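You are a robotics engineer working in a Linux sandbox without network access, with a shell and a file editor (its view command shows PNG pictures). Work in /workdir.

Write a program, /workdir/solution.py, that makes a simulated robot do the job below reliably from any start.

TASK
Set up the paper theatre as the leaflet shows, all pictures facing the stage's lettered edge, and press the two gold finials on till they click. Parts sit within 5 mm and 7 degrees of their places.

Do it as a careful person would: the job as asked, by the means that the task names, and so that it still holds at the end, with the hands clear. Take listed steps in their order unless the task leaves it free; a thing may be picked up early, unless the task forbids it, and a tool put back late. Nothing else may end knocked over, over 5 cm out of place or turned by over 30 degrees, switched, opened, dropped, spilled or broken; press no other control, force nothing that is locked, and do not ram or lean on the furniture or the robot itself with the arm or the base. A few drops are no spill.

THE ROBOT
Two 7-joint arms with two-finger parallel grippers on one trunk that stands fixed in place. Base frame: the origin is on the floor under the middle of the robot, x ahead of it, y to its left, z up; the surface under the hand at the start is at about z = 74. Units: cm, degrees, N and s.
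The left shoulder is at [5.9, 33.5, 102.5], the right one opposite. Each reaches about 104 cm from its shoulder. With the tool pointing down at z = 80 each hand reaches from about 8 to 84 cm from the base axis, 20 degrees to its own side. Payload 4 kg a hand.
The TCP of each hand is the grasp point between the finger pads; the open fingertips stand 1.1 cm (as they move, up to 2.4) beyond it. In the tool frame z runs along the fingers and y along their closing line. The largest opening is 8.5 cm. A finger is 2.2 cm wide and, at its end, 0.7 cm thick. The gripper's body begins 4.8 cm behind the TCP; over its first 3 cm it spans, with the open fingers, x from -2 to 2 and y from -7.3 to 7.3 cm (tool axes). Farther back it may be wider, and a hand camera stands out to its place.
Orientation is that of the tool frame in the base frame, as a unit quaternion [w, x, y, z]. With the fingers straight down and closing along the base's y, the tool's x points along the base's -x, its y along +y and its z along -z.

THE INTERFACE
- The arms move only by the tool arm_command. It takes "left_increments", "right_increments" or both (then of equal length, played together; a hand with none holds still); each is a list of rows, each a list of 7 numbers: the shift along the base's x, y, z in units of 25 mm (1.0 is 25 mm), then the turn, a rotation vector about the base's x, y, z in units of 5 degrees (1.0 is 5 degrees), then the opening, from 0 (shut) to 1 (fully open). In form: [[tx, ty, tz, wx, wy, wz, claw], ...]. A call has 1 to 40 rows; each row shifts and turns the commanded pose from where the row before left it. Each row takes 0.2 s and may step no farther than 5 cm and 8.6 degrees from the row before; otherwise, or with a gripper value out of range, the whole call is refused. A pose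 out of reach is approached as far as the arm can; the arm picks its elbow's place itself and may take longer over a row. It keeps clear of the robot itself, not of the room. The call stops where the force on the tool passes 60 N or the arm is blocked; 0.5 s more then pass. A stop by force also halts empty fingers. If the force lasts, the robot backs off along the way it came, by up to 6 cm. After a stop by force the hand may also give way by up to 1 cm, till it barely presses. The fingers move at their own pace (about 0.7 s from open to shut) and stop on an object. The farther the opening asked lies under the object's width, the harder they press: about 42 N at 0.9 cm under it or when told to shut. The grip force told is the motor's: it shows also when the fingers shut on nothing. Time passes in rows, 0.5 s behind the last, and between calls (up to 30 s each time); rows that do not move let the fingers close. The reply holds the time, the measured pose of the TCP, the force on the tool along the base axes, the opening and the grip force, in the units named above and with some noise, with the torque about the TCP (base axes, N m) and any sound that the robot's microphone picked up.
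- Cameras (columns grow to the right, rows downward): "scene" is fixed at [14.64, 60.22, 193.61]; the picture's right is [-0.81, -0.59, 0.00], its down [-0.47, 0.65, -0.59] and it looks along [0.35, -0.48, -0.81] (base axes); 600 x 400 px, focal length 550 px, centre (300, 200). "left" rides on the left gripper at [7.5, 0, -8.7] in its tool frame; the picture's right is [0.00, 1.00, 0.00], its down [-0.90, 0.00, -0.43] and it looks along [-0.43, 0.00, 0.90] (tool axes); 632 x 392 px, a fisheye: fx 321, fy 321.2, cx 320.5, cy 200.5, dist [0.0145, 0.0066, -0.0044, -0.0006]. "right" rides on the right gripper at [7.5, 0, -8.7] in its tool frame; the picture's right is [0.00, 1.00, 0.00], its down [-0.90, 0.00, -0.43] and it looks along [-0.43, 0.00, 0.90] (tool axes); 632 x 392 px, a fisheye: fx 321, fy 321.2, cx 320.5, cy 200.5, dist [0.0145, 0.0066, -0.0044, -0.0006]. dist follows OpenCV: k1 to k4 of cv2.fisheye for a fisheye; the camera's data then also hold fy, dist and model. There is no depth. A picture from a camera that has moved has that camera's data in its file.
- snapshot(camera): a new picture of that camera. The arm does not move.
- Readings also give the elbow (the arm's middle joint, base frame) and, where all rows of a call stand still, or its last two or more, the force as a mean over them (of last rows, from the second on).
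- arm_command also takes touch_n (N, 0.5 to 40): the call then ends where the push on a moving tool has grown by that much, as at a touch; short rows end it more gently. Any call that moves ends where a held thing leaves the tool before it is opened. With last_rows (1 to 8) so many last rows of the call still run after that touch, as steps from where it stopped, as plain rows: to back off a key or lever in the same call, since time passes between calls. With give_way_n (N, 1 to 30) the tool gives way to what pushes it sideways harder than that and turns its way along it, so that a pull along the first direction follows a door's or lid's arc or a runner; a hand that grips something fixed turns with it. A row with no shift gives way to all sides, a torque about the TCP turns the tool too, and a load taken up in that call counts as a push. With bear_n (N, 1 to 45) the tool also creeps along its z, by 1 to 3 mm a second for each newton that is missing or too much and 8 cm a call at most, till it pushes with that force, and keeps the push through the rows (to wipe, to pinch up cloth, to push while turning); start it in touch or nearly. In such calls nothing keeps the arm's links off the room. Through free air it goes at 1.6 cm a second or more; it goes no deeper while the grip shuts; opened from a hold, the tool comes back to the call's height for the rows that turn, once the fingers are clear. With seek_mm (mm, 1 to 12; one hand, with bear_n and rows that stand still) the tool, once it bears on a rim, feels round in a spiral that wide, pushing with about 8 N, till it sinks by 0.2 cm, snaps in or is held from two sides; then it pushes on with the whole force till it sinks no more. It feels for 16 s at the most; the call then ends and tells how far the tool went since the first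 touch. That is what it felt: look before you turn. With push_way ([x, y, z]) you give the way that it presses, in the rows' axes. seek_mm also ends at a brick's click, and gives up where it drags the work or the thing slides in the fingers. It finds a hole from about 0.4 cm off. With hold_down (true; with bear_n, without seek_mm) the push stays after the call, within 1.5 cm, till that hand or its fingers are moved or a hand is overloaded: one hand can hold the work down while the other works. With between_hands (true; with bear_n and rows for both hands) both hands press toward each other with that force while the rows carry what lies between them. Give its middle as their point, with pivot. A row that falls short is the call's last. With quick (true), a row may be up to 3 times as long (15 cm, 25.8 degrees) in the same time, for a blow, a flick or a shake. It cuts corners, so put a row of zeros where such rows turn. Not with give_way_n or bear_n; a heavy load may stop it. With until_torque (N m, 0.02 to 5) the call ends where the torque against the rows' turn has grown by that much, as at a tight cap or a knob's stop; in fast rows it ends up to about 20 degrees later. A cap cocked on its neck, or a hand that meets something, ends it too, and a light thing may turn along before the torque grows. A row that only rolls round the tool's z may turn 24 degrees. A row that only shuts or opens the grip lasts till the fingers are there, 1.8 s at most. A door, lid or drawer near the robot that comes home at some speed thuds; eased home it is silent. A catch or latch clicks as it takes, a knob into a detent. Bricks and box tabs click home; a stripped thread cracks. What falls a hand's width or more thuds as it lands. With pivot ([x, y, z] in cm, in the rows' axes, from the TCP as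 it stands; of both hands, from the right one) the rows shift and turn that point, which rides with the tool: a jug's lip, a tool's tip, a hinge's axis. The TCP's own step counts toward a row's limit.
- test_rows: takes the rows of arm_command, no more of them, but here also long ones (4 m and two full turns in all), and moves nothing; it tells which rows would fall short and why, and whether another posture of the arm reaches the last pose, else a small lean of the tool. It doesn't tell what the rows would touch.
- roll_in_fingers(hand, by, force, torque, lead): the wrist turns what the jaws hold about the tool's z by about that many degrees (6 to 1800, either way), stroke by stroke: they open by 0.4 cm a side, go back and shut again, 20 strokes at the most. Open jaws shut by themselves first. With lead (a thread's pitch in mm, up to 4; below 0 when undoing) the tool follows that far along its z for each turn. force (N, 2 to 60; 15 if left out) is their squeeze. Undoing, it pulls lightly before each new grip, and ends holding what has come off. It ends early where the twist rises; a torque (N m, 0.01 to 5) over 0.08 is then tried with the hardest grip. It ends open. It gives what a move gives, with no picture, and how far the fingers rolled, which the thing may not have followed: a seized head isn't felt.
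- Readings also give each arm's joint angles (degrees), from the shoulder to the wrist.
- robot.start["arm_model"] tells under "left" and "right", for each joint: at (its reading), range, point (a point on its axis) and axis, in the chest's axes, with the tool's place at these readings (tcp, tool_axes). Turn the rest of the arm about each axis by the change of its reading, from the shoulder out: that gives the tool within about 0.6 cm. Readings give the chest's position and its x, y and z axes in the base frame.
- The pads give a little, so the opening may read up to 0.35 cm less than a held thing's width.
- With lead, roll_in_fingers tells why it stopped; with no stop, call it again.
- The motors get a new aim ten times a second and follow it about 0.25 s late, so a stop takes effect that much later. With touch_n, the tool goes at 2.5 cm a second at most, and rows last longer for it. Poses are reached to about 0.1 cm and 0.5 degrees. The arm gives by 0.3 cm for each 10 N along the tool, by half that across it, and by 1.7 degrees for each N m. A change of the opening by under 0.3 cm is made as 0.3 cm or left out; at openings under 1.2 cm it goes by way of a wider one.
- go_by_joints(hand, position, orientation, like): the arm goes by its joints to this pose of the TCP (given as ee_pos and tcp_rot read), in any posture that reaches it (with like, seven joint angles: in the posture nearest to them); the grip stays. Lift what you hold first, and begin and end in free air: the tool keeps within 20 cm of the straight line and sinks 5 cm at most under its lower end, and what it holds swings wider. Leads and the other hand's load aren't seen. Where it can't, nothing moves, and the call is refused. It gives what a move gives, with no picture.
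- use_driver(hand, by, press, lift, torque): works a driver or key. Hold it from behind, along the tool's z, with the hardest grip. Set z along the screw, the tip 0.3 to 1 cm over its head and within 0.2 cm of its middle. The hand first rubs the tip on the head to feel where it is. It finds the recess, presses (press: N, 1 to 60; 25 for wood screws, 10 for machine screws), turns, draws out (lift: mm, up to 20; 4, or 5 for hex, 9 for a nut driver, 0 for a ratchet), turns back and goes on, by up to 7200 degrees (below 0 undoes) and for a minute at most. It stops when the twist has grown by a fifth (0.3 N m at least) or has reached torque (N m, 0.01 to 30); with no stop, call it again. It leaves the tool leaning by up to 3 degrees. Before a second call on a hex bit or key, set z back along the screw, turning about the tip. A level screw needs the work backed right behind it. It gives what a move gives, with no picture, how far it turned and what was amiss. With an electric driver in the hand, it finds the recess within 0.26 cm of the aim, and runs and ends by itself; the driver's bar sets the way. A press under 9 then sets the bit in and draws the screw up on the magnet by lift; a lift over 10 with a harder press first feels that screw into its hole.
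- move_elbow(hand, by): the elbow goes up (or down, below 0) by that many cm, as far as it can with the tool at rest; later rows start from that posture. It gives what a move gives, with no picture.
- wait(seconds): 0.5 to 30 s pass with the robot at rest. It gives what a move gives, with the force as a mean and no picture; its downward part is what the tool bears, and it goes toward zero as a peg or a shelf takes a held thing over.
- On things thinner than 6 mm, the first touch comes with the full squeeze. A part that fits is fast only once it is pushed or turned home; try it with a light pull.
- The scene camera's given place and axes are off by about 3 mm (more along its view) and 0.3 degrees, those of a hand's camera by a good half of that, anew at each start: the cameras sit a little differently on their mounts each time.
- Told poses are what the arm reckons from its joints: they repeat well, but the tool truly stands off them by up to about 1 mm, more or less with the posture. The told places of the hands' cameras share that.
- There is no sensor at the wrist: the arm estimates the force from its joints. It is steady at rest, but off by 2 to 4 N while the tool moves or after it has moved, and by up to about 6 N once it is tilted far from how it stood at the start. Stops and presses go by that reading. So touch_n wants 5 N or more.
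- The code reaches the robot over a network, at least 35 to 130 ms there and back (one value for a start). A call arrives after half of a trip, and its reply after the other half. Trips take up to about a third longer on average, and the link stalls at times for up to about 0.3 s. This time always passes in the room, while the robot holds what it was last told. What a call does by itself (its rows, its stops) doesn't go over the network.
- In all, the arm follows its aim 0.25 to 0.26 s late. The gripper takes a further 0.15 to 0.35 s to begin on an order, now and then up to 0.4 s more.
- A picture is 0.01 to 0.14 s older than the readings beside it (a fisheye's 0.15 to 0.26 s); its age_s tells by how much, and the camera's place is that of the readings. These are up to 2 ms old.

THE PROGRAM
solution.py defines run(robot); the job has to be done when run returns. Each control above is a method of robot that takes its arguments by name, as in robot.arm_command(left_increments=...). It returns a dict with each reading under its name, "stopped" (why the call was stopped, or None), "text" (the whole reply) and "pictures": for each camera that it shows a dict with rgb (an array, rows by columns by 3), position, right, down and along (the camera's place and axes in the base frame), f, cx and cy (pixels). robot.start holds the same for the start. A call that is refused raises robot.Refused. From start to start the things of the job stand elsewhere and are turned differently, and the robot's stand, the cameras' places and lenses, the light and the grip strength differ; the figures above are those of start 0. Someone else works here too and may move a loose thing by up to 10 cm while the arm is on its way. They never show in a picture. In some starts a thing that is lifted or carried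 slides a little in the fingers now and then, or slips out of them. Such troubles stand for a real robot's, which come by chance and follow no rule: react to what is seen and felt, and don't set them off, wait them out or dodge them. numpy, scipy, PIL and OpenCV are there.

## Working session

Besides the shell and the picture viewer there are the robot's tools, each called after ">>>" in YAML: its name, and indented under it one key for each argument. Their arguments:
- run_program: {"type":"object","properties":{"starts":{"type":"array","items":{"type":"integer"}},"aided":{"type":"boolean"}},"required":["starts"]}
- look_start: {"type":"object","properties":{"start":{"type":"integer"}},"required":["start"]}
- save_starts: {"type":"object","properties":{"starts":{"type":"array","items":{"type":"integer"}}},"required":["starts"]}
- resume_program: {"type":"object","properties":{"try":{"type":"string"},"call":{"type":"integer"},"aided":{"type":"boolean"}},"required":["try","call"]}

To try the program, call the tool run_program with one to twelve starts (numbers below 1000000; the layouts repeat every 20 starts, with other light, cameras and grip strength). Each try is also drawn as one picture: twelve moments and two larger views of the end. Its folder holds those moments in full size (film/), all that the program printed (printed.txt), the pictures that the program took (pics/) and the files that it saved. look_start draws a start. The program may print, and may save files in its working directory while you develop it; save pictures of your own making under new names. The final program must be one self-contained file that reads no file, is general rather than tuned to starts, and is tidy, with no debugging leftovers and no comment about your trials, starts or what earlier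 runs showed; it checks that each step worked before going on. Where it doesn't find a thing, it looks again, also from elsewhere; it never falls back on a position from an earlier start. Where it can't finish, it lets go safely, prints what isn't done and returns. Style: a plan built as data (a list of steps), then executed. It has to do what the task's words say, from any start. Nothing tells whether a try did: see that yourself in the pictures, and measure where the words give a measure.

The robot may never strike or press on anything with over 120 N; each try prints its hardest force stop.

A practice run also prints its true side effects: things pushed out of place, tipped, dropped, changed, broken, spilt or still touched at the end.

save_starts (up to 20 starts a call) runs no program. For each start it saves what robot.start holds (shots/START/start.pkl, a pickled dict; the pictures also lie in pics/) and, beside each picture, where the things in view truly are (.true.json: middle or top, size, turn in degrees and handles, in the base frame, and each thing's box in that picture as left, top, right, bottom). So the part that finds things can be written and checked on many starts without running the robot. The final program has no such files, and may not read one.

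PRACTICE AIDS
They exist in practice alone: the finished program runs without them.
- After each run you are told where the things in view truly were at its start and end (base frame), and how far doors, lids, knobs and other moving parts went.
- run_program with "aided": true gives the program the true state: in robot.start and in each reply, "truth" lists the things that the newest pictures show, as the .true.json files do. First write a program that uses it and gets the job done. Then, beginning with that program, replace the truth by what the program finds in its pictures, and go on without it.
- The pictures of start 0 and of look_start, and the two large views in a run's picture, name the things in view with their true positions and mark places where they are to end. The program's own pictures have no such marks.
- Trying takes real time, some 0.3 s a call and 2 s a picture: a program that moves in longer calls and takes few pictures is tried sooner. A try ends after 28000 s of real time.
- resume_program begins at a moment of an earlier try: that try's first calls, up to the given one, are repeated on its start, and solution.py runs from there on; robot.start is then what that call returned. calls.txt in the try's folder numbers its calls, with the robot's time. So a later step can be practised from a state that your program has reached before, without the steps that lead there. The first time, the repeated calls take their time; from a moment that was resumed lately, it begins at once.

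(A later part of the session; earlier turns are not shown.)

```bash
cd /workdir; cat src/e_motion.py src/h_plan.py
```

```text
# ---------------------------------------------------------------- the scene

TABLE_AND_MAST = Boxes.spanning((-20, 130, -100, 150, TABLE_Z - 10, TABLE_Z), (-15, 6, -5, 5, 0, 250))
SHOULDERS = Boxes.spanning((-5, 17, -50, 50, TABLE_Z, 115))

# The room that the hands leave to the right wall, the leaflet and the kit till they have been seen.
UNSEEN_WALL = -56.0
UNSEEN_LEAFLET = Boxes.spanning((-34, 34, 0, 20, 0, 31)).moved(placed(80, 0, TABLE_Z, -90) @ turn(0, -32))
UNSEEN_KIT = Boxes.spanning((38, 110, -60, 60, TABLE_Z, TABLE_Z + 21))


def bulk_of(things):
    return sum((thing.boxes.moved(thing.pose) for thing in things), Boxes())


class Scene:
    """The room and the kit, as last seen."""

    def __init__(self):
        self.wall, self.leaflet = UNSEEN_WALL, Leaflet()
        self.stage = Slab("stage", STAGE_SIZE, WOOD_TO_TABLE, STAGE_HOLLOWS)
        self.boards = [Slab(name, BOARD_SIZE, GREY_TO_TABLE, extras=RAILS if "arch" in BOARDS[name] else Boxes())
                       for name in BOARDS]
        self.slabs = [self.stage, *self.boards]
        cut_outs = [(Backdrop if name == "backdrop" else CutOut)(name) for name in SLOTS]
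        self.parts = {part.name: part for part in [*cut_outs, *map(Post, POSTS), Arch(), *map(Finial, FINIALS)]}
        for part in self.parts.values():
            part.base, part.local = self.home_of(part)

    def home_of(self, part):
        """The board that carries a part as the kit comes, and its pose on that."""
        for board in self.boards:
            if part.name in BOARDS[board.name]:
                return board, placed(*BOARDS[board.name][part.name])
        return None, None

    def standing(self, *but):
        """The parts whose places are known."""
        return [part for part in self.parts.values() if part.pose is not None and part not in but]

    def riders(self, slab):
        return [part for part in self.parts.values() if part.base is slab]

    def place_of(self, part):
        """Where a part belongs: in the stage, on the pegs as they were seen to lean, or on the arch as it was seen."""
        place, arch, posts = self.stage.pose @ PLACES[part.name], self.parts["arch"], [self.parts[post] for post in POSTS]
        if part.name in FINIALS and arch.base is self.stage:
            place[:2, 3] = (arch.pose @ inverse(PLACES["arch"]) @ PLACES[part.name])[:2, 3]
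        if part is arch and all(post.base is self.stage for post in posts):
            pegs = apply(inverse(place), [apply(post.pose, POST_HEIGHT * UP) for post in posts])
            place = place @ placed(*pegs.mean(0)[:2], 0, np.degrees((pegs[0, 1] - pegs[1, 1]) / (2 * POST_X)))
        return place

    def ground(self, spots):
        """The height of the table or slab under each of these points."""
        heights = np.full(len(spots), TABLE_Z)
        for slab in self.slabs:
            local = apply(inverse(slab.pose), np.insert(spots[:, :2], 2, slab.top, 1))
            heights[(np.abs(local) < slab.size / 2).all(1)] = slab.top
        return heights

    def furniture(self):
        room = TABLE_AND_MAST + Boxes.spanning((-50, 130, self.wall - 30, self.wall, 0, 250))
        room += UNSEEN_LEAFLET if self.leaflet.pose is None else bulk_of([self.leaflet])
        return room + (UNSEEN_KIT if any(slab.pose is None for slab in self.slabs) else bulk_of(self.slabs))

    def screens(self, *but):
        """What may hide a thing from a camera."""
        slabs = [slab for slab in self.slabs if slab.pose is not None and slab not in but]
        return bulk_of(self.standing(*but)) + bulk_of(slabs).moved(shift(z=-0.2))


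# ---------------------------------------------------------------- planning moves

STRIDE, SWING = 1.5, 2.7        # spacing of the poses that are checked along a way
TIGHT, ROOMY = 0.2, 1.5         # clearance wanted next to the work and on the way
LEAST_SPARE = 0.5               # how much the arm stays short of its full stretch
WRIST_PACE = 10                 # degrees a row for a wrist joint; beyond that the elbow's way can't be foreseen
TWISTS = (0, -15, 15, -30, 30, -45, 45)
HALTS = ((8, 0, 92, 0, 80), (2, 0, 80, 0, 98))      # the second to sixth joint with the hand high above the table
SWAY = 25.0                     # how far a load may tip, in a leap, off the straight way between its two attitudes
LINK_RADIUS = 7.5
KIT_TOP = 98.0

# A move by the joints, to a tool pose in a given posture.
Leap = namedtuple("Leap", "pose joints")


class Arm:
    """One arm: its last readings, the pose it was sent to, its camera, and its load (at 'carried' in the tool's frame)."""

    def __init__(self, hand, start):
        self.hand, self.side, self.lens = hand, 1 if hand == "left" else -1, start["pictures"][hand]
        self.chain = Chain(start["arm_model"][hand], pose_from_axes(start["chest position"], start["chest axes"]))
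        self.read(start)
        self.camera, self.mount = inverse(self.tool) @ told_pose(self.lens), np.zeros(6)
        self.sent, self.asked, self.load, self.carried = self.tool, min(self.opening, 8.5), None, None
        self.sway = SWAY

    def read(self, reply):
        self.tool = pose_of(reply[f"{self.hand}_ee_pos"], reply[f"{self.hand}_tcp_rot"])
        self.joints = np.radians(reply[f"{self.hand}_joint angles"])
        self.opening, self.force = reply[f"{self.hand}_opening"], np.array(reply[f"{self.hand}_wrist_force"])

    def outboard(self):
        """How far the hand is to its own side of the robot's middle."""
        return self.side * self.tool[1, 3]

    def bulk(self, but=None):
        boxes = Gripper.at(self.opening).boxes
        if self.load not in (None, but) and self.load.pose is None:
            boxes += self.load.boxes.moved(self.carried)
        return boxes.moved(self.tool)

    def load_points(self):
        return None if self.load is None else apply(self.carried, self.load.points)


class Obstacles:
    """What one arm, its hand and its load must keep clear of."""

    def __init__(self, scene, other, but=()):
        parts = scene.standing(*but)
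        slabs = [slab for slab in scene.slabs if slab.pose is not None]
        self.points = np.concatenate([apply(other.tool, Gripper.at(other.opening).points)]
                                     + [thing.firm_points() for thing in parts + slabs])
        solids = scene.furniture() + other.bulk()
        self.solids, self.all = solids + SHOULDERS, solids + bulk_of(parts)
        self.links = along_links(other.chain.forward(other.joints)[1])

    def clearance(self, tool, opening, load=None):
        gripper = Gripper.at(opening)
        near = apply(inverse(tool), self.points)
        near = near[(np.abs(near - (3, 0, -15)) < (10.5, 9.5, 21)).all(1)]
        least = min(2.0, gripper.boxes.distance(near), self.solids.distance(apply(tool, gripper.points)))
        return least if load is None else min(least, self.all.distance(apply(tool, load)))

    def link_room(self, places):
        links = along_links(places)
        return min(self.all.distance(links), norm(links[:, None] - self.links).min() - LINK_RADIUS) - LINK_RADIUS


def detours(start, goal):
    """The corners that lead away from two aims: ever higher, nearer to the robot and farther from the wall."""
    low, found = min(start[2], goal[2]), {}
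    for rise, back in sorted(product((0, 1.5, 4, 7, 10, 13, 16, 20, 24, 29, 35), (0, 8, 16, 28)),
                             key=lambda detour: 2 * detour[0] + 1.5 * detour[1]):
        legs = []
        for x, y, z, *angles in (start, goal):
            height = max(z, min(low + rise, 118))
            drawn = x - np.clip(x - 38, 0, back), y + np.clip(-42 - y, 0, back)
            legs.append(((x, y, z, *angles), (x, y, height, *angles), (*drawn, height, *angles)))
        found[tuple(legs)] = None
    return list(found)


def free_legs(pairs, leave, arrive):
    """The glides away from a start and a goal: first as the detours pair them, then the highest of each with each."""
    yield from ((leave(out), arrive(back)) for out, back in pairs if leave(out) and arrive(back))
    yield from product(*(map(glide, sorted(filter(glide, dict.fromkeys(legs)), key=lambda leg: -leg[-1][2])[:5])
                         for glide, legs in zip((leave, arrive), zip(*pairs))))


def spread(count):
    """The numbers from 1 up to count, coarse to fine, so that a fault shows early."""
    return sorted(range(1, count + 1), key=lambda index: -(index & -index))


class Planner:
    """Finds free ways for one arm with a given opening and load.

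    A way is a list of tool poses to glide through. A long one leaps instead where it is in free air, which
    leaves the elbow up; if need be it does so several times, with halts between.
    """

    def __init__(self, arm, obstacles, opening, load=None):
        self.chain, self.obstacles, self.sway = arm.chain, obstacles, 180 if load is None else arm.sway
        self.clearance = partial(obstacles.clearance, opening=opening, load=load)

    def clear_poses(self, corners, end_rooms):
        """Poses along these corners, closer together in narrow places; None if something is in the way."""
        aims, ends = [corners[0]], set()
        for start, end in zip(corners, corners[1:]):
            count = int(np.ceil(max(norm((end - start)[:3]) / STRIDE, norm((end - start)[3:]) / SWING) - 1e-6))
            aims += list(np.linspace(start, end, count + 1)[1:])
            ends.add(len(aims) - 1)
        poses, rooms = {}, {}
        for index in spread(len(aims) - 1):
            pose = self.chain.drawn_in(tool_pose(aims[index]), LEAST_SPARE)
            away = min(0.3 * norm(pose[:2, 3] - end[:2]) + 0.04 * norm(aims[index][3:] - end[3:]) + least
                       for end, least in zip(corners[[0, -1]], end_rooms))
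            poses[index], rooms[index] = pose, self.clearance(pose)
            if rooms[index] < min(ROOMY, away):
                return None
        chosen, last = [], 0
        for index in range(1, len(aims)):
            if index in ends or rooms[index] < ROOMY or index - last >= 3:
                chosen += [poses[index]] * (2 if index in ends else 1)
                last = index
        return chosen

    def glide(self, joints, corners, *end_rooms):
        """Straight moves along these corners: (their poses from the first corner on, the joints at the last), or None."""
        poses, way = self.clear_poses(np.array(corners), end_rooms), [tool_pose(corners[0])]
        if poses is None:
            return None
        joint_room = min(5.0, self.chain.room(joints) - 1)
        link_room = min(0.0, self.obstacles.link_room(self.chain.forward(joints)[1]) - 0.5)
        for pose in poses:
            earlier, (joints, places) = joints, self.chain.follow(joints, pose)
            if joints is None or self.chain.room(joints) < joint_room or self.obstacles.link_room(places) < link_room:
                return None
            count = int(np.degrees(np.abs(joints - earlier)[4:].max()) / WRIST_PACE) + 1
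            if count > 4:
                return None
            way += [between(way[-1], pose, index / count) for index in range(1, count)] + [pose]
        return way, joints

    def sways(self, one, other):
        """Whether the way by the joints between two postures would tip the load too far."""
        ups = np.array([self.chain.forward(joints)[0][2, :3] for joints in np.linspace(one, other, 9)])
        return (ups * unit(np.linspace(ups[0], ups[-1], 9))).sum(1).min() < np.cos(np.radians(self.sway))

    def upright(self, joints):
        """The posture near this one with the fingers pointing straight down, or None."""
        aim = aim_of(self.chain.forward(joints)[0])
        joints = self.chain.follow(joints, tool_pose((*aim[:4], 0, 0)), np.arange(7) != 2)[0]
        return joints if joints is not None and self.chain.room(joints) > 3 else None

    def halts(self, one, other, high):
        """The choices of halts between two postures: high above the table, or so that the tool spins upright."""
        if high:
            return [[np.array([(one[0] + other[0]) / 2, *np.radians(high), end[6]]) for end in (one, other)]]
        if not self.sways(one, other):
            return [[]]
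        halts = [halt for halt in map(self.upright, (one, other)) if halt is not None]
        return [[halt] for halt in halts] + [halts]

    def can_leap(self, one, other):
        """Whether the way by the joints between two postures is free, and as straight and level as the robot asks."""
        if self.sways(one, other):
            return False
        count = int(np.degrees(np.abs(other - one) / (1.4, 1.4, 2, 2, 3.5, 3.5, 3.5)).max()) + 1
        start, end = (self.chain.forward(joints)[0][:3, 3] for joints in (one, other))
        link_room = min(0.0, self.obstacles.link_room(self.chain.forward(one)[1]) - 0.5)
        for index in spread(count + 1):
            tool, places, _ = self.chain.forward(one + (other - one) * (index - 1) / count)
            aside = norm(np.linspace(start, end, 20) - tool[:3, 3]).min()
            if (aside > 17 or tool[2, 3] < min(start[2], end[2]) - 3.5
                    or self.clearance(tool) < ROOMY or self.obstacles.link_room(places) < link_room):
                return False
        return True

    def posture(self, pose, room):
        """The plainest posture at a tool pose that leaves the joints so many degrees and the links free, or None."""
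        for twist in TWISTS if self.chain.spare(pose) >= LEAST_SPARE and self.chain.ease(pose) > -20 else ():
            joints = self.chain.posture(pose, twist)
            if joints is not None and self.chain.room(joints) >= room and self.obstacles.link_room(self.chain.forward(joints)[1]) > 0:
                return joints
        return None

    def route(self, start, joints, goal, room=8):
        """A free way between two tool poses that leaves the joints so many degrees: (the way, those joints), or None."""
        posture = self.posture(goal, room) if self.clearance(goal) >= TIGHT else None
        if posture is None:
            return None
        first, last, tight = aim_of(start), aim_of(goal), min(TIGHT, self.clearance(start) - 0.05)
        last[3] = first[3] + wrap(last[3] - first[3])
        for out, back in detours(first, last)[:14] if np.degrees(np.abs(posture - joints)).max() < 60 else ():
            found = self.glide(joints, out + back[::-1], tight, TIGHT)
            if found and self.chain.room(found[1]) >= room and abs(np.degrees(found[1] - posture)[2]) < 25:
                return found[0][1:], found[1]
        leave = cache(lambda corners: self.glide(joints, corners, tight, ROOMY))
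        arrive = cache(lambda corners: self.glide(posture, corners, TIGHT, ROOMY))
        can_leap = cache(lambda one, other: self.can_leap(np.array(one), np.array(other)))
        for high in (None, *HALTS):
            for (rising, one), (sinking, other) in free_legs(detours(first, last), leave, arrive):
                for halts in self.halts(one, other, high) if self.chain.spare(sinking[-1]) > 1.5 else ():
                    if all(starmap(can_leap, pairwise(map(tuple, (one, *halts, other))))):
                        leaps = [Leap(self.chain.forward(halt)[0], halt) for halt in halts] + [Leap(sinking[-1], other)]
                        return [*rising[1:], *leaps, *sinking[-2::-1]], posture
        return None


# ---------------------------------------------------------------- the robot

RESTS = {"left": tool_pose((40, 40, 105, 60, 0, 0)), "right": tool_pose((39, -36, 105, -60, 0, 0))}


class Rig:
    """The robot's arms and cameras, and the scene as they have seen it."""

    def __init__(self, robot):
        self.robot, self.scene, self.clicks = robot, Scene(), 0
        self.arms = {hand: Arm(hand, robot.start) for hand in HANDS}

    def other(self, arm):
        return self.arms[OTHER[arm.hand]]

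    def obstacles(self, arm, *but):
        return Obstacles(self.scene, self.other(arm), but)

    def view(self, picture, mount=np.zeros(6)):
        return View(picture, mount, sum((arm.bulk(arm.load) for arm in self.arms.values()), Boxes()))

    def snapshot(self, arm):
        """A picture is older than its readings, so the arm first comes to rest."""
        self.call(arm, arm.sent, self.robot.wait, seconds=0.5)
        return self.view(self.robot.snapshot(camera=arm.hand)["pictures"][arm.hand], arm.mount)

    def call(self, arm, aim, control, **arguments):
        """Sends the arm to an aim by one of the robot's controls, takes the readings in and sees that the load is still held."""
        try:
            reply = control(**arguments)
        except self.robot.Refused as refusal:
            arm.sway /= 2
            raise Trouble(f"a move was refused: {refusal}")
        for each in self.arms.values():
            each.read(reply)
        feeling, astray = "touch_n" in arguments, (np.array(gap(aim, arm.tool)) > (0.2, 0.6)).any()
        arm.sent = between(aim, arm.tool, 1.0 if reply["stopped"] else 0.0 if feeling else 1.0 if astray else 0.4)
        self.clicks += "snap" in str(reply.get("heard"))
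        if arm.load is not None and arm.opening < arm.asked + 0.15:
            lost, arm.load = arm.load, None
            lost.lose(arm.tool @ arm.carried)
            self.set_opening(arm, arm.opening + 1)
            raise Trouble(f"the {lost.name} slipped out of the fingers")
        if not feeling and (reply["stopped"] or gap(aim, arm.tool)[0] > 1.5):
            raise Trouble(reply["stopped"] or f"the {arm.hand} arm fell short")
        return reply

    def command(self, arm, moves, **options):
        """Plays moves (a shift and a rotation vector each). Only a call that feels its way may end early."""
        steps = []
        for move in np.array(moves, float).reshape(-1, 6):
            count = int(np.ceil(max(norm(move[:3]) / 4.9, norm(move[3:]) / 8.5, 1)))
            steps += [move / count] * count
        for first in range(0, len(steps), 40):
            rows, aim = [], arm.sent
            for step in steps[first:first + 40]:
                rows.append([*(step / (2.5, 2.5, 2.5, 5, 5, 5)).tolist(), float(arm.asked / 8.5)])
                aim = shift(*aim[:3, 3] + step[:3]) @ nudge((0, 0, 0, *step[3:])) @ shift(*-aim[:3, 3]) @ aim
            reply = self.call(arm, aim, self.robot.arm_command, **{f"{arm.hand}_increments": rows}, **options)
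            if reply["stopped"]:
                break
        return reply

    def leap(self, arm, pose, joints):
        self.call(arm, pose, self.robot.go_by_joints, hand=arm.hand, position=pose[:3, 3].tolist(),
                  orientation=np.roll(Rotation.from_matrix(pose[:3, :3]).as_quat(), 1).tolist(), like=np.degrees(joints).tolist())

    def drive(self, arm, poses, still=0, **options):
        """Moves through tool poses."""
        moves = [[*(after[:3, 3] - before[:3, 3]), *rotvec(after @ inverse(before))]
                 for before, after in zip([arm.sent, *poses], poses)]
        return self.command(arm, moves + [np.zeros(6)] * still, **options)

    def slide(self, arm, offset, stride=1.0, **options):
        """Moves straight, by so many cm a row."""
        count = max(1, int(np.ceil(norm(offset) / stride)))
        return self.command(arm, [[*(np.array(offset) / count), 0, 0, 0]] * count, **options)

    def press(self, arm, force):
        """Pushes straight down till the force has grown by so much; the arm is soft, so its aim goes deep."""
        self.slide(arm, -(1.5 + force / 7) * UP, 0.18, touch_n=force)
        arm.sent = arm.tool

    def set_opening(self, arm, opening):
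        if abs(opening - arm.asked) > 0.05:
            arm.asked = opening
            self.command(arm, np.zeros(6))

    def route(self, arm, goal):
        return Planner(arm, self.obstacles(arm), arm.opening, arm.load_points()).route(arm.tool, arm.joints, goal)

    def follow(self, arm, way, **options):
        for leaping, steps in groupby(way, lambda step: isinstance(step, Leap)):
            if leaping:
                for leap in steps:
                    self.leap(arm, *leap)
            elif self.drive(arm, list(steps), still=0 if options else 1, **options)["stopped"]:
                raise Trouble(f"the {arm.hand} hand touched something on its way")

    def go(self, arm, *goals):
        """Goes to the first of these poses to which there is a free way, and tells its index."""
        for index, goal in enumerate(goals):
            route = self.route(arm, goal)
            if route is not None:
                self.follow(arm, route[0])
                return index
        raise Trouble(f"the {arm.hand} hand has no free way")

    def back_off(self, arm):
        """Draws the hand straight up till it and its load are above the kit."""
        rise = KIT_TOP - arm.bulk().outline()[:, 2].min()
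        if rise > 1 and self.obstacles(arm).clearance(arm.tool, arm.opening, arm.load_points()) < 2:
            self.drive(arm, [arm.chain.drawn_in(raised(arm.tool, height), LEAST_SPARE)
                             for height in np.linspace(0, min(rise, 12), 9)[1:]], touch_n=20)

    def rest(self, arm):
        """Takes the hand out of the other's way."""
        if gap(arm.tool, RESTS[arm.hand])[0] > 2:
            self.go(arm, RESTS[arm.hand])


# ---------------------------------------------------------------- the job

def check_theatre(rig):
    """Looks at each part once more; one view shows several. The posts stand if the arch is in its place."""
    unsure = [part for part in rig.scene.parts.values() if part.name not in POSTS]
    while unsure:
        part = unsure[0]
        arm = rig.arms["left" if part.pose[1, 3] > 0 else "right"]
        rig.rest(rig.other(arm))
        for view in views_in_stage(rig, arm, part, 26):
            unsure = [other for other in unsure if not seen_in_place(rig, other, view)]
            if part not in unsure:
                break
        else:
            raise Trouble(f"the {part.name} isn't seen in its place")


def clear_hands(rig):
    """Sets down what a hand may still hold, and draws both hands back."""
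    for arm in rig.arms.values():
        if arm.load is not None:
            with suppress(Trouble):
                set_down(rig, arm)
        if arm.load is not None:
            rig.slide(arm, (TABLE_Z - arm.tool[2, 3]) * UP, 0.5, touch_n=6)
            let_go(rig, arm)
        rig.back_off(arm)
    for arm in rig.arms.values():
        rig.rest(arm)


PLAN = [
    ("look the table over", survey),
    ("calibrate the right camera", calibrate, "right"),
    ("calibrate the left camera", calibrate, "left"),
    ("set the cottage", set_part, "left", "cottage"),
    ("set the fir tree", set_part, "left", "fir tree"),
    ("set the apple tree", set_part, "right", "apple tree"),
    ("set the backdrop", set_part, "left", "backdrop"),
    ("set the tulip", set_part, "left", "tulip"),
    ("set the sunflower", set_part, "left", "sunflower"),
    ("set the pink flower", set_part, "right", "pink flower"),
    ("set the toadstool", set_part, "left", "toadstool"),
    ("set the snail", set_part, "right", "snail"),
    ("set the first post", set_part, "right", "first post"),
    ("set the second post", set_part, "right", "second post"),
    ("see how the posts lean", sight_posts, "right"),
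    ("set the arch", set_part, "right", "arch"),
    ("press the first finial on", press_finial, "right", "first finial"),
    ("press the second finial on", press_finial, "right", "second finial"),
    ("check the theatre", check_theatre),
    ("clear the hands", clear_hands),
]
ATTEMPTS = 6


def carry_out(rig, action, arguments):
    """Does one step; after trouble it backs off, looks the table over and takes the step up again."""
    for attempt in range(ATTEMPTS):
        try:
            if attempt:
                for arm in rig.arms.values():
                    rig.back_off(arm)
                survey(rig)
            action(rig, *arguments)
            return True
        except Trouble as trouble:
            print(f"Trouble: {trouble}.")
    return False


def run(robot):
    rig = Rig(robot)
    for index, (_, action, *arguments) in enumerate(PLAN):
        if not carry_out(rig, action, arguments):
            with suppress(Trouble):
                clear_hands(rig)
            print(f"Not done: {'; '.join(words for words, *_ in PLAN[index:-1])}.")
            return
    print("The theatre is set up.")
```

```bash
cd /workdir; cat src/f_looking.py
```

```text
# ---------------------------------------------------------------- looking

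# From where a thing is best seen: the direction from it to the eye, and how far off.
Sight = namedtuple("Sight", "bearing elevation distance")
WORK_AREA = (36, 92, -56, 60)
ADRIFT = (1, 1, 1, 10, 10, 10)  # the leeway of a part that nothing guides
SURVEYS = ({"left": (52, 17, 104, 0, 5, 0), "right": (52, -19, 104, 0, 5, 0)},
           {"left": (46, 36, 106, -15, 10, 0), "right": (48, -6, 106, 0, 10, 0)},
           {"left": (48, 6, 106, 0, 10, 0), "right": (46, -36, 106, 15, 10, 0)})


def front_of(pose):
    """The bearing toward which a part's picture faces."""
    return yaw_of(pose) - 90


def toward_arm(arm, pose):
    """The bearing from a pose to the arm's shoulder."""
    x, y, _ = arm.chain.shoulder - pose[:3, 3]
    return np.degrees(np.arctan2(y, x))


def outlooks(rig, arm, thing, pose, sight, near):
    """Tool poses from which the hand's camera would see a thing well: the best, and likest to near, first."""
    screens = rig.scene.screens(thing) + rig.other(arm).bulk(thing)
    own, near, target = Gripper.at(arm.opening).boxes, aim_of(near), apply(pose, thing.focus)

    @cache
    def seen_from(swerve, rise, farther):
        way = turn(2, sight.bearing + swerve) @ turn(1, -min(sight.elevation + rise, 88))
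        eye = target + (sight.distance + farther) * way[:3, 0]
        points = apply(pose, thing.edges(apply(inverse(pose), eye)).points)
        some = points[::len(points) // 40 + 1]
        return eye, some[~screens.hide(eye, some)], len(points) / max(len(some), 1), len(points)

    def cost(option):
        swerve, rise, farther, spin, tilt = option
        return abs(swerve) / 300 + abs(rise) / 200 + farther / 80 + abs(spin) / 600 + abs(tilt - 0.5 * near[4]) / 500

    waiting, whole = [], max(seen_from(0, 0, 0)[3], 1)
    options = product((0, -20, 20, -40, 40), (0, 12, -12, 24), (0, 5, 11),
                      (0, -30, 30, -60, 60, -90, 90, -135, 135, 180), (0, 20, -20, 40, -40))
    for index, option in enumerate(sorted(options, key=cost)):
        while waiting and waiting[0][0] <= cost(option):
            yield heappop(waiting)[2]
        eye, points, weight, _ = seen_from(*option[:3])
        tool = tool_pose((0, 0, 0, near[3] + option[3], option[4], 0))
        tool[:3, 3] = eye - (tool @ arm.camera)[:3, 3]
        if len(points) and arm.chain.spare(tool) > 1.5 and arm.chain.ease(tool) > 13:
            camera = Camera(arm.lens, tool @ arm.camera, own.moved(tool))
            share = min(1.0, weight * (camera.sees(points) & camera.frames(camera.project(points), 25)).sum() / whole)
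            if share > 0.3:
                heappush(waiting, (cost(option) + 0.7 * (1 - share), index, tool))
    while waiting:
        yield heappop(waiting)[2]


def look_at(rig, arm, thing, sight, near=None, pose=None):
    """Takes the hand to where it sees the thing, and gives its view."""
    obstacles = rig.obstacles(arm)
    tools = outlooks(rig, arm, thing, thing.pose if pose is None else pose, sight, arm.tool if near is None else near)
    clear = (tool for tool in tools if all(obstacles.clearance(tool, opening) > 1.0 for opening in (arm.opening, 2.0)))
    for tool in islice(clear, 25):
        route = rig.route(arm, tool)
        if route is not None:
            rig.follow(arm, route[0])
            return rig.snapshot(arm)
    raise Unseen(f"the {arm.hand} hand can't get a view of the {thing.name}")


def views_of(rig, arm, thing, swerves, elevation, distance):
    """Views of a thing from those of these sides that the hand can get to, counted from the arm's own side."""
    for swerve in swerves:
        with suppress(Unseen):
            yield look_at(rig, arm, thing, Sight(toward_arm(arm, thing.pose) + swerve, elevation, distance))


def dressed(scene, slab):
    """The edges of a slab together with those of the parts on it, as a function of the eye."""
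    riders = scene.riders(slab)

    def edges(eye):
        sets = []
        for thing, local in [(slab, np.eye(4))] + [(part, part.local) for part in riders]:
            own = thing.edges(apply(inverse(local), eye)).moved(local)
            others = sum((part.boxes.moved(part.local) for part in riders if part is not thing),
                         Boxes() if thing is slab else slab.boxes.moved(shift(z=-0.2)))
            sets.append(own.only(~others.hide(eye, own.points)))
        return Edges.joined(sets)

    return edges


def around(pose, shifts, turns):
    return np.array([pose @ placed(x, y, 0, yaw) for yaw, x, y in product(turns, shifts, shifts)])


def find_slabs(scene, views):
    """Searches the whole table for the stage and the boards, which it tells apart by what stands on them."""
    found = {}
    for kind in ([scene.stage], scene.boards):
        rim, rated = partial(slab_edges, kind[0].size, kind[0].to_table), []
        for pose in sweep_level(views, rim(50 * UP), kind[0].top, WORK_AREA, range(0, 180, 3)):
            near = around(pose, np.arange(-2.4, 2.5, 0.4), range(-4, 5, 2))
            fit = fit_pose(rim, near[match_poses(rim, near, views, 0.4).argmax()], views, (1, 1, 0, 0, 0, 3), (0.6, 0.3))
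            for slab, flip in product(kind if fit.count > 25 else (), (0, 180)):
                whole = fit_pose(dressed(scene, slab), fit.pose @ turn(2, flip), views, (0.5, 0.5, 0, 0, 0, 1), (0.3, 0.15))
                stayed = slab.pose is not None and gap(whole.pose, slab.pose)[0] < 15 and gap(whole.pose, slab.pose)[1] < 60
                if whole.share > 0.25:
                    rated.append((whole.share * whole.count * (3 if stayed else 1), slab, whole.pose))
        for _, slab, pose in sorted(rated, key=lambda entry: -entry[0]):
            if slab not in found and all(gap(pose, other)[0] > 20 for other in found.values()):
                found[slab] = pose
    return found


def find_room(scene, views):
    """Finds the leaflet, and the right wall by the end of the green table top."""
    poses = [placed(x, y, TABLE_Z, yaw) for x, y, yaw
             in product(np.arange(75, 97, 1.5), np.arange(-21, 22, 1.5), range(-105, -74, 3))]
    scores = match_poses(scene.leaflet.edges, poses, views, 1.0, most=60)
    fit = fit_pose(scene.leaflet.edges, poses[scores.argmax()], views, (2, 2, 0, 0, 0, 4), (1.2, 0.6, 0.3))
    if scores.max() > 0.35 and fit.share > 0.3:
        scene.leaflet.put(fit.pose)
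    end = Edges.line((40, 0, 0), (95, 0, 0), (0, -1, 0), (0, 1, 0.3), 0.0, spacing=1.0)
    poses = [shift(0, y, TABLE_Z) for y in np.arange(-74, -50, 0.5)]
    scores = match_poses(lambda eye: end, poses, views, 1.2, scene.screens())
    if scores.max() > 0.4:
        end = poses[scores.argmax()][1, 3]
        scene.wall = end + np.clip(UNSEEN_WALL - 2 - end, 0.5, 2)


def gold_balls(scene, view, screens):
    """The gold balls that one view shows lying about: (how sure, middle)."""
    _, reddish, yellowish = np.moveaxis(view.tones, -1, 0)
    gold = np.clip((yellowish - 0.9) / 0.5, 0, 1) * np.clip((0.95 - np.abs(reddish - 0.6)) / 0.3, 0, 1)
    gold = cv2.GaussianBlur(gold.astype(np.float32), (0, 0), 1.5)
    spots = np.stack(np.meshgrid(np.arange(25, 105, 0.4), np.arange(-68, 68, 0.4), 0), -1).reshape(-1, 3)
    spots[:, 2] = scene.ground(spots) + BALL_RADIUS
    spots = spots[sample(gold, view.project(spots))[:, 0] > 0.3]
    spots = spots[view.sees(spots + 0.5 * UP) & ~screens.hide(view.eye, spots + 0.5 * UP, 0.4)]
    if not len(spots):
        return []
    toward = unit(view.eye - spots)
    first, angle = unit(np.cross(toward, (0.6, 0.8, 0.01)))[:, None], np.arange(12)[:, None] * np.pi / 6
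    ring = np.cos(angle) * first + np.sin(angle) * np.cross(toward[:, None], first)
    inside, outside = (sample(gold, view.project(spots[:, None] + radius * ring))[..., 0].mean(1) for radius in (0.75, 1.7))
    scores, balls = inside - outside, []
    while scores.max() > 0.3:
        best = scores.argmax()
        fit = fit_pose(Finial.ball, shift(*spots[best]), [view], (0.5, 0.5, 0.3, 0, 0, 0), (0.5, 0.25), screens)
        if fit.share > 0.4 and fit.count > 9:
            balls.append((scores[best] * fit.count, fit.pose[:3, 3]))
        scores[norm(np.cross(spots - spots[best], toward[best])) < 2.0] = 0
    return balls


def spot_finials(rig, views):
    """Notes where the loose finials lie; one that isn't in sight stays where it was last seen."""
    scene, held = rig.scene, [arm.load for arm in rig.arms.values()]
    loose = [part for part in map(scene.parts.get, FINIALS) if part.base is not scene.stage and part not in held]
    screens = scene.screens(*loose) + (Boxes() if scene.leaflet.pose is None else bulk_of([scene.leaflet]))
    seen = sorted((ball for view in views for ball in gold_balls(scene, view, screens)), key=lambda ball: -ball[0])
    hidden = [part.pose[:3, 3] for part in loose if part.pose is not None
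              and not any(view.sees(part.pose[None, :3, 3] + 0.5 * UP, screens)[0] for view in views)]
    balls = []
    for ball in [middle for _, middle in seen] + hidden:
        if len(balls) < len(loose) and all(norm(ball - other) > 2.1 for other in balls):
            balls.append(ball)
    for part in loose:
        if part.pose is not None:
            balls.sort(key=lambda ball: norm(ball - part.pose[:3, 3]))
        part.put(shift(*balls.pop(0)) if balls else None)


def hover(rig, arm, aim):
    """Takes the open hand to an aim high over the table, or near it."""
    rig.go(arm, *(tool_pose(np.add(aim, (0, 0, rise, arm.side * spin, 0, 0))) for spin, rise in product((0, 25, -40), (0, 6))))
    rig.set_opening(arm, 8.5)


def survey(rig):
    """Looks over the table from above, from further places as long as something is missing."""
    views, arms = [], [arm for arm in rig.arms.values() if arm.load is None]
    for arm in sorted(rig.arms.values(), key=Arm.outboard):
        if arm not in arms or arm.outboard() < 12:
            rig.rest(arm)
    for aims in SURVEYS:
        for arm in sorted(arms, key=lambda arm: -abs(aims[arm.hand][1])):
            hover(rig, arm, aims[arm.hand])
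        views += [rig.snapshot(arm) for arm in arms]
        found = find_slabs(rig.scene, views)
        if len(found) == len(rig.scene.slabs):
            for slab, pose in found.items():
                slab.put(pose)
            find_room(rig.scene, views + [rig.view(rig.robot.snapshot(camera="scene")["pictures"]["scene"])])
            return spot_finials(rig, views)
    raise Trouble("the stage and the two boards aren't all to be seen")


def calibrate(rig, hand):
    """Learns how the hand's camera sits on its mount, by seeing the stage from four sides."""
    arm, stage = rig.arms[hand], rig.scene.stage
    rig.rest(rig.other(arm))
    rig.set_opening(arm, 8.5)
    views = []
    for quarter, (x, y) in enumerate(((-8, 7), (0, -2), (-5, 7), (0, -2))):
        aims = [(*stage.pose[:3, 3] + (x, arm.side * y, height), arm.side * 90 * quarter, 0, 0) for height in (13, 18, 24)]
        rig.go(arm, *(arm.chain.drawn_in(tool_pose(aim), 2.0) for aim in aims))
        views.append(rig.snapshot(arm))
    edges = dressed(rig.scene, stage)
    fits = [fit_pose(edges, stage.pose @ turn(2, flip), views, (1, 1, 0, 0, 0, 3), (0.6, 0.3)) for flip in (0, 180)]
    mount, fit = fit_mount(edges, max(fits, key=lambda fit: fit.count).pose, views, arm.mount)
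    if fit.share < 0.45:
        raise Trouble("the stage isn't where it was seen")
    arm.mount = mount
    stage.put(fit.pose)


def track(rig, slab, view, *held):
    """Takes the slab's pose anew from a close view."""
    screens = rig.scene.screens(slab, *rig.scene.riders(slab)) + sum(held, Boxes())
    fit = fit_pose(dressed(rig.scene, slab), slab.pose, [view], (0.5, 0.5, 0, 0, 0, 1), (0.5, 0.25, 0.1), screens)
    if fit.share < 0.3 or fit.count < 20:
        raise Trouble(f"the {slab.name} isn't where it was seen")
    slab.put(fit.pose)


def check_unmoved(rig, part, view):
    """Makes sure that a part, or the board that carries it, is still where it was seen."""
    scene, board = rig.scene, part.base
    thing, edges = (part, part.all_edges) if board is None else (board, dressed(scene, board))
    fit = fit_pose(edges, thing.pose, [view], (0.5, 0.5, 0, 0, 0, 0), screens=scene.screens(thing, *scene.riders(thing)))
    if fit.expected > 12 and (fit.share < 0.25 or gap(fit.pose, thing.pose)[0] > 0.4):
        raise Trouble(f"the {thing.name} has moved")


def measure(rig, part, views, guess, leeway):
    """The part's pose near a guess, or None if it isn't seen there."""
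    fit = fit_pose(part.edges, guess, views, leeway, screens=rig.scene.screens(part))
    return fit.pose if fit.share > 0.35 and fit.count > 10 else None


def resting_poses(scene, part, patch, fall):
    """Poses of a part that has fallen so, all over a patch: one set for each way that it may be turned."""
    steps = np.arange(-patch.radius, patch.radius, 0.8)
    spots = np.array([(x, y, 0) for x, y in product(steps, steps) if np.hypot(x, y) < patch.radius]) + patch.pose[:3, 3]
    body = part.points[::len(part.points) // 30] - part.focus
    for yaw in np.linspace(0, 360, int(np.clip(6 * norm(body).max(), 26, 72)), endpoint=False):
        way = turn(2, yaw) @ turn(0, fall[0]) @ turn(1, fall[1])
        points = spots[:, None] + apply(way, body)
        rises = (scene.ground(points.reshape(-1, 3)).reshape(len(spots), -1) - points[..., 2]).max(1) + 0.1
        poses = np.tile(way, (len(spots), 1, 1))
        poses[:, :3, 3] = spots + rises[:, None] * UP - apply(way, part.focus)
        yield poses


def measure_fallen(rig, part, patch, views):
    """The pose of a part that lies, leans or stands anyhow on a patch; None if it isn't there."""
    scene, middle = rig.scene, shift(*(part.points.min(0) + part.points.max(0)) / 2)
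    screens, best = scene.screens(part), Fit(None, 0, 0)
    fitted = partial(fit_pose, part.all_edges, views=views, leeway=ADRIFT, spans=(0.6, 0.4, 0.25, 0.1), screens=screens)

    def guesses():
        board, local = scene.home_of(part)
        yield [board.pose @ local, scene.place_of(part)]
        for fall in part.falls:
            rated = []
            for poses in resting_poses(scene, part, patch, fall):
                scores = match_poses(part.all_edges, poses, views, 0.35, screens, most=40)
                rated.append((scores.max(), poses[scores.argmax()]))
            yield [pose for _, pose in sorted(rated, key=lambda entry: -entry[0])[:3]]

    for poses in guesses():
        fits = [fitted(pose) for pose in poses]
        fits += [fitted(fit.pose @ middle @ turn(0, 180) @ inverse(middle)) for fit in fits if fit.share > 0.6]
        best = max([best] + [fit for fit in fits if fit.count > 70], key=lambda fit: fit.share ** 4 * fit.count)
        if best.share > 0.82:
            break
    return best.pose if best.share > 0.7 else None


def find_fallen(rig, part):
    """Searches where the part was lost, then all round that, and looks at what it finds from close by."""
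    patches = [Patch(*part.lost_at + 14 * np.array(step)) for step in product((0, -1, 1), repeat=2)]
    for patch in sorted(patches, key=lambda patch: norm(patch.pose[:2, 3] - part.lost_at)):
        arm = rig.arms["left" if patch.pose[1, 3] > 0 else "right"]
        rig.rest(rig.other(arm))
        rig.set_opening(arm, 8.5)
        views = list(islice(views_of(rig, arm, patch, (0, -90, 90, 180, -45, 45), 60, 31), 4))
        part.put(measure_fallen(rig, part, patch, views) if views else None)
        if part.pose is not None:
            close = Patch(*apply(part.pose, part.focus)[:2], radius=5)
            views += islice(views_of(rig, arm, close, (45, -45, 135, -135), 58, 21), 2)
            fit = fit_pose(part.all_edges, part.pose, views, ADRIFT, screens=rig.scene.screens(part))
            part.put(fit.pose if fit.share > 0.65 else None)
        if part.pose is not None:
            return
    raise Trouble(f"the {part.name} is nowhere to be seen")


def measure_finial(rig, part, views, middle):
    """The pose of a finial whose ball is near this point, whichever way it is turned; None if there is none."""
    screens = rig.scene.screens(part)
    ball = fit_pose(part.ball, shift(*middle), views, (0.4, 0.4, 0.4, 0, 0, 0), (0.6, 0.3), screens).pose
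    floor = shift(*ball[:2, 3], rig.scene.ground(ball[None, :3, 3])[0])
    lying = abs(ball[2, 3] - floor[2, 3] - BALL_RADIUS) < 0.6
    if lying:
        ball = fit_pose(part.ball, raised(floor, BALL_RADIUS), views, (0.4, 0.4, 0.03, 0, 0, 0), (0.6, 0.3), screens).pose
    turns = [turn(2, 137.5 * index) @ turn(1, np.degrees(np.arccos(0.4 - (index + 0.5) / 65))) for index in range(90)]
    scores = np.array([match_poses(part.edges, [ball @ way], views, 0.1, screens)[0] for way in turns])
    fits = [fit_pose(part.edges, ball @ turns[index], views, (0.06, 0.06, 0.06, 10, 10, 0), (0.3, 0.15, 0.1), screens)
            for index in np.argsort(-scores)[:4]]
    best = max(fits, key=lambda fit: fit.share * fit.count)
    standing = fit_pose(part.edges, raised(floor, BALL_HEIGHT), views, part.leeway, (0.3, 0.15, 0.1), screens)
    best = standing if standing.share > best.share and standing.count > 15 else best
    return best.pose if best.share > 0.5 and best.count > 15 else None


def measure_peg(part, view, place):
    """A finial's place, by its peg."""
    near = around(place, np.arange(-0.9, 0.91, 0.1), (0,))
    fit = fit_pose(part.peg, near[match_poses(part.peg, near, [view], 0.1).argmax()], [view], part.leeway, (0.2, 0.1))
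    if fit.share < 0.5:
        raise Trouble(f"the peg for the {part.name} isn't to be seen")
    return fit.pose
```

```bash
cd /workdir; sed -n 1,260p src/d_parts.py
```

```text
# ---------------------------------------------------------------- the kit

TABLE_Z = 74.0
TAB = 1.2                       # how deep a tab or a post's foot sits in a board
STAGE_SIZE, BOARD_SIZE = (29.0, 20.5, 3.0), (26.0, 30.0, 1.6)
POST_RADIUS, PEG_RADIUS, POST_SHOULDER, POST_HEIGHT, POST_DEPTH = 0.7, 0.4, 16.8, 19.0, 2.2
POST_X, POST_Y = 12.5, -7.85    # the post holes in the stage, along its lettered edge
BAR = (13.8, 1.0, 1.0)          # half length, half width and thickness of the arch's bar
BAND = (15.57, 16.0)            # the gold band round a post
TIP_RADIUS, CHAMFER = 0.225, 0.25
BALL_RADIUS, BALL_HEIGHT = 1.09, 1.5
COLLAR_RADIUS, NECK_RADIUS, COLLAR_HEIGHT, SOCKET_RADIUS = 0.85, 0.75, 0.7, 0.42

CREAM, WHITE, GRASS, LEAF = (205, 195, 170), (200, 198, 188), (95, 135, 55), (65, 120, 60)
RED, BROWN, YELLOW, PINK = (175, 58, 46), (115, 75, 45), (205, 170, 35), (200, 85, 140)
PURPLE, FIR, SKY, SAND = (100, 50, 125), (45, 100, 80), (110, 145, 170), (205, 178, 125)
BRIGHTER, DARKER = (1, 0, 0), (-1, 0, 0)
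FROM_RED, TO_RED, FROM_GOLD = (0.3, -1, -0.35), (-0.3, 1, -0.3), (0, -0.35, -1)


def oval(x, z, across, up, angle=0.0, arc=360):
    steps = np.radians(np.linspace(0, arc, 33))[:32 if arc == 360 else 33]
    flat = np.stack([across * np.cos(steps), up * np.sin(steps)], 1)
    return flat @ turn(2, angle)[:2, :2].T + (x, z)


def dome(x, z, across, up):
    return oval(x, z, across, up, arc=180)


def panel(x0, x1, z0, z1):
    return np.array([(x0, z0), (x1, z0), (x1, z1), (x0, z1)], float)


def gable(half, z0, z1):
    return np.array([(-half, z0), (half, z0), (0, z1)], float)


def petals(colour, z, count, radius, length, width):
    angles = 90 + np.arange(count) * 360 / count
    return [(colour, oval(radius * np.cos(np.radians(a)), z + radius * np.sin(np.radians(a)), length, width, a))
            for a in angles]


TUFT = [(GRASS, dome(0, 1.3, 2.2, 0.9))]
STALK = TUFT + [(LEAF, panel(-0.27, 0.27, 2.2, 5.0))] + [(LEAF, oval(1.12 * s, 3.2, 1.27, 0.5, 33 * s)) for s in (-1, 1)]

# What each cut-out shows, back to front, and the point (x, z) of it that fingers take.
PICTURES = {
    "backdrop": [(SKY, np.concatenate([[(-10.85, 1.3), (10.85, 1.3)], dome(0, 13.1, 10.85, 3.1)])),
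                 ((110, 140, 65), dome(-4.3, 1.3, 6.3, 4.0)), (GRASS, dome(4.8, 1.3, 5.8, 3.0)),
                 (YELLOW, oval(0, 13.1, 1.5, 1.5)), (WHITE, oval(-6.2, 13.35, 2.4, 0.8)),
                 (WHITE, oval(-6.6, 13.95, 1.2, 0.8)), (WHITE, oval(6.0, 13.5, 2.4, 0.8)),
                 (WHITE, oval(5.6, 14.1, 1.2, 0.8))],
    "apple tree": TUFT + [(BROWN, panel(-0.6, 0.6, 2.2, 6.0)), ((95, 150, 70), oval(0, 8.95, 2.9, 3.45))]
                  + [(RED, oval(x, z, 0.42, 0.42)) for x, z in ((0, 8.7), (-1.4, 7.9), (1, 7.1), (1.6, 9.5), (-0.8, 10.5))],
    "cottage": [((190, 115, 50), panel(-2.6, 2.6, 1.3, 6.6)), ((130, 65, 45), gable(2.95, 6.55, 9.95)),
                ((55, 90, 125), panel(-0.65, 0.65, 1.3, 3.95)), ((200, 190, 130), panel(-1.9, -0.7, 4.55, 6.0)),
                ((200, 190, 130), panel(0.7, 1.9, 4.55, 6.0)), ((200, 190, 130), oval(0, 7.8, 0.5, 0.5))],
    "fir tree": TUFT + [(BROWN, panel(-0.52, 0.52, 2.15, 2.8)), (FIR, gable(2.85, 2.75, 7.6)),
                        (FIR, gable(2.35, 5.35, 10.1)), (FIR, gable(1.7, 7.95, 12.5))],
    "pink flower": STALK + petals(PINK, 6.35, 5, 1.35, 1.08, 0.85) + [(YELLOW, oval(0, 6.35, 0.55, 0.55))],
    "tulip": STALK + [(PURPLE, oval(0.72 * s, 6.4, 1.1, 1.85, -10 * s)) for s in (-1, 1)]
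             + [(PURPLE, oval(0, 6.55, 1.0, 2.0))],
    "sunflower": STALK + petals(YELLOW, 6.35, 10, 1.5, 0.93, 0.52) + [(BROWN, oval(0, 6.35, 0.92, 0.92))],
    "snail": [(SAND, dome(0, 1.3, 2.7, 1.0)), ((150, 100, 55), oval(-0.4, 3.45, 1.8, 1.85)),
              (SAND, oval(2.1, 2.7, 0.62, 1.25, -12))],
    "toadstool": [(GRASS, dome(0, 1.3, 2.15, 0.62)), (CREAM, panel(-0.72, 0.72, 1.9, 2.9)), (RED, dome(0, 2.88, 2.62, 2.5))]
                 + [(WHITE, oval(x, z, 0.3, 0.3)) for x, z in ((-1.4, 3.7), (1.4, 3.7), (0, 4.5), (-0.1, 3.4))],
    "arch": [(RED, dome(0, 1.25, 9.9, 3.35)), ((215, 195, 145), oval(0, 2.8, 4.4, 1.05))],
}
HANDLES = {"backdrop": (0, 13.6), "apple tree": (0, 9.6), "cottage": (0, 7.0), "fir tree": (0, 9.3),
           "pink flower": (0, 6.4), "tulip": (0, 6.5), "sunflower": (0, 6.4), "snail": (-0.3, 3.4),
           "toadstool": (0, 3.3), "arch": (0, 2.7)}

# Where the kit's two boards carry their parts: (x, y, z, yaw) on each board's top.
BOARDS = {
    "scenery board": {"backdrop": (0, 11, -TAB), "cottage": (6.5, 3, -TAB), "fir tree": (-4.5, 3, -TAB),
                      "sunflower": (-3, -4, -TAB), "tulip": (7.5, -4, -TAB), "toadstool": (4, -11, -TAB)},
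    "arch board": {"apple tree": (-8.5, 9, -TAB), "pink flower": (-8.5, 0.5, -TAB), "snail": (-8.5, -8, -TAB),
                   "first post": (0.5, 3.5, -TAB), "second post": (0.5, 10.5, -TAB), "arch": (8.3, 0, 1.2, -90)},
}
RAILS = Boxes.spanning((5.8, 10.8, -8.5, -7.5, 0, 1.2), (5.8, 10.8, 7.5, 8.5, 0, 1.2))

# The stage's slots, (x, y) on its top with the lettered edge toward -y, as the leaflet fills them.
SLOTS = {"backdrop": (0, 8.15), "apple tree": (-7.2, 4.35), "cottage": (0, 4.35), "fir tree": (7.2, 4.35),
         "pink flower": (-6.8, -0.05), "tulip": (0, -0.05), "sunflower": (6.8, -0.05),
         "snail": (-4.2, -4.65), "toadstool": (4.2, -4.65)}
POSTS, FINIALS = ("first post", "second post"), ("first finial", "second finial")
PLACES = {name: shift(x, y, -TAB) for name, (x, y) in SLOTS.items()}
PLACES["arch"] = shift(0, POST_Y, POST_SHOULDER - POST_DEPTH)
for post, finial, side in zip(POSTS, FINIALS, (1, -1)):
    PLACES[post] = shift(side * POST_X, POST_Y, -POST_DEPTH)
    PLACES[finial] = raised(PLACES[post], POST_SHOULDER + BAR[2] + BALL_HEIGHT)


def tab_half(name):
    return 8.0 if name == "backdrop" else 1.5


def slab_edges(size, to_table, eye):
    """The rim of a slab's top: against its own darker side where that shows, else against the table."""
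    sides = []
    for outward in np.array([(1, 0, 0), (0, 1, 0), (-1, 0, 0), (0, -1, 0)], float):
        middle, along = outward * size / 2, np.cross(UP, outward) * size / 2
        shown = (eye - middle) @ outward / norm(eye - middle) * size[2] > 0.12
        sides.append(Edges.line(middle - along, middle + along, outward,
                                DARKER if shown else to_table, 1.0 if shown else 0.4, spacing=0.7))
    return Edges.joined(sides)


def slot_edges(x, y, half):
    return Edges.joined([Edges.line((x - half + 0.2, y + 0.19 * s, -0.08), (x + half - 0.2, y + 0.19 * s, -0.08),
                                    (0, s, 0), BRIGHTER, spacing=0.7 if half > 2 else 0.35) for s in (-1, 1)]
                        + [Edges.of([(x + half * s, y, -0.08)] * 2, (0, 1, 0), (s, 0, 0), BRIGHTER) for s in (-1, 1)])


STAGE_HOLLOWS = Edges.joined([slot_edges(x, y, tab_half(name) + 0.05) for name, (x, y) in SLOTS.items()]
                             + [Edges.ring((s * POST_X, POST_Y, -0.08), 0.75, BRIGHTER) for s in (-1, 1)])
WOOD_TO_TABLE, GREY_TO_TABLE = (-0.3, -0.45, -0.5), (-0.2, -0.25, 0.0)


def cylinder_edges(radius, z0, z1, eye, step, trust=1.0, spacing=0.3, taper=0.0):
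    """The two sides of an upright cylinder, thinner by taper at its top, as the eye sees them."""
    toward = unit(eye * (1, 1, 0))
    back = np.clip((radius - taper * (eye[2] - z0) / (z1 - z0)) / max(norm(eye[:2]), 1e-3), -0.9, 0.9)
    sides = [back * toward + s * np.sqrt(1 - back ** 2) * np.cross(UP, toward) for s in (-1, 1)]
    return Edges.joined([Edges.line(radius * side + z0 * UP, (radius - taper) * side + z1 * UP, side, step, trust, spacing)
                         for side in sides])


def arc_edges(z, radius, toward, outward, step, trust=1.0):
    """The part of a ring round the z axis that lies toward a point."""
    ring = Edges.ring(z * UP, radius, step, trust, 24)
    return ring._replace(outward=0 * ring.outward + outward).only(ring.outward @ unit(toward * (1, 1, 0)) > 0.45)


def ball_edges(middle, radius, eye, step, trust=1.0, count=28):
    """The outline of a ball as the eye sees it."""
    toward = unit(eye - middle)
    back = radius / norm(eye - middle)
    first = unit(np.cross(toward, (0.6, 0.8, 0.01)))
    angle = np.arange(count)[:, None] * 2 * np.pi / count
    around = np.cos(angle) * first + np.sin(angle) * np.cross(toward, first)
    outward = back * toward + np.sqrt(1 - back ** 2) * around
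    return Edges.of(middle + radius * outward, np.cross(toward, around), around, step, trust)


class Thing:
    """Something on the table: its look (edges), its bulk (boxes, points) and where it was last seen (pose)."""

    def __init__(self, name, boxes, points):
        self.name, self.boxes, self.points = name, boxes, points
        self.base, self.local = None, None

    @property
    def pose(self):
        if self.base is None:
            return self.local
        return None if self.base.pose is None else self.base.pose @ self.local

    def firm_points(self):
        """Its surface as an obstacle."""
        return apply(self.pose, self.points)

    def put(self, pose, base=None):
        """Notes where it is; with a base it rides along when that is seen to have moved."""
        self.base, self.local = base, pose if base is None else inverse(base.pose) @ pose


class Leaflet(Thing):
    """An A3 sheet that leans back; its frame lies in the middle of its foot."""

    def __init__(self):
        lean = turn(0, -32)
        super().__init__("leaflet", Boxes.spanning((-21.5, 21.5, -0.5, 12, 0, 30.5)).moved(lean), np.zeros((0, 3)))
        corners = np.array([(-21, 0, 0), (21, 0, 0), (21, 0, 29.7), (-21, 0, 29.7)])
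        self.rim = Edges.joined([Edges.line(start, end, np.cross((0, 1, 0), end - start), DARKER, spacing=1.0)
                                 for start, end in zip(corners, np.roll(corners, -1, 0))]).moved(lean)

    def edges(self, eye):
        return self.rim


class Patch(Thing):
    """A piece of the table to be looked over."""

    def __init__(self, x, y, radius=10.0):
        super().__init__("table", Boxes(), np.zeros((0, 3)))
        self.focus, self.radius = np.zeros(3), radius
        self.put(shift(x, y, TABLE_Z + 3.2))

    def edges(self, eye):
        return Edges.joined([Edges.ring(self.focus, share * self.radius, BRIGHTER) for share in (0.4, 0.9)])


class Slab(Thing):
    """The stage or a board; its frame lies in the middle of its top."""

    def __init__(self, name, size, to_table, hollows=None, extras=Boxes()):
        x, y, z = size
        boxes = Boxes.spanning((-x / 2, x / 2, -y / 2, y / 2, -z, 0)) + extras
        super().__init__(name, boxes, boxes.outline(1.5))
        self.size, self.to_table, self.hollows = np.array(size), to_table, hollows
        self.top, self.focus = TABLE_Z + z, np.zeros(3)

    def edges(self, eye):
        rim = slab_edges(self.size, self.to_table, eye)
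        return rim if self.hollows is None else Edges.joined([rim, self.hollows])


def grip_at(x, z, beyond, flip, tilt, thickness):
    """The tool's pose in a part's frame with the fingertips so far beyond the point (x, z)."""
    return tool_pose((x, 0, z, flip, tilt, 0)) @ shift(z=beyond - fingertip(thickness))


class Part(Thing):
    """A thing to be set in the stage.

    It offers grips (tool poses in its frame, with their merit) and variants (turns of it that change nothing
    or next to nothing, with their cost). Its leeway is how far it may stand off its place; depth is how far
    it goes into that place, and slack how much of that may be missing when it is let go. Its falls are the
    ways it may come to rest when dropped (tipped over, turned in its plane), the likeliest first.
    """

    slack, pecks, lost_at = 0.8, ((0, 0.2), (0, -0.2), (0.25, 0), (-0.25, 0)), None

    def lose(self, pose):
        """Notes that it has gone from this pose."""
        self.put(None)
        self.lost_at = apply(pose, self.focus)[:2]

    def all_edges(self, eye):
        return self.edges(eye)

    def waiting(self, put):
        """Where the tool waits, to look, before it goes to this pose."""
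        return raised(put, self.depth + 1)

    def in_fingers(self, view, pose):
        """Its pose, corrected by as much as the camera of the hand that holds it can see."""
        return pose


class CutOut(Part):
    """A flat picture with a tab; its frame lies in the middle of the tab's lower edge."""

    thickness, depth, leeway, scale = 0.3, TAB, (0.2, 0.1, 0.03, 2.0, 0.3, 0.3), 50
    falls = [(-90, 0), (90, 0), *product((-72, 72), range(0, 360, 90)), *product((0,), range(0, 360, 24)),
             *product((-46, 46, -22, 22), range(0, 360, 45))]

    def __init__(self, name, extras=Boxes()):
        self.layers, self.extras, (x, z) = PICTURES[name], extras, HANDLES[name]
        if name in SLOTS:
            self.layers = [(CREAM, panel(-tab_half(name) + 0.1, tab_half(name) - 0.1, 0.1, 1.3))] + self.layers
        self.paint = np.full((18 * self.scale, 24 * self.scale), -1, np.int32)
        for index, (_, shape) in enumerate(self.layers):
            cv2.fillPoly(self.paint, [self._cells(shape)], index)
```

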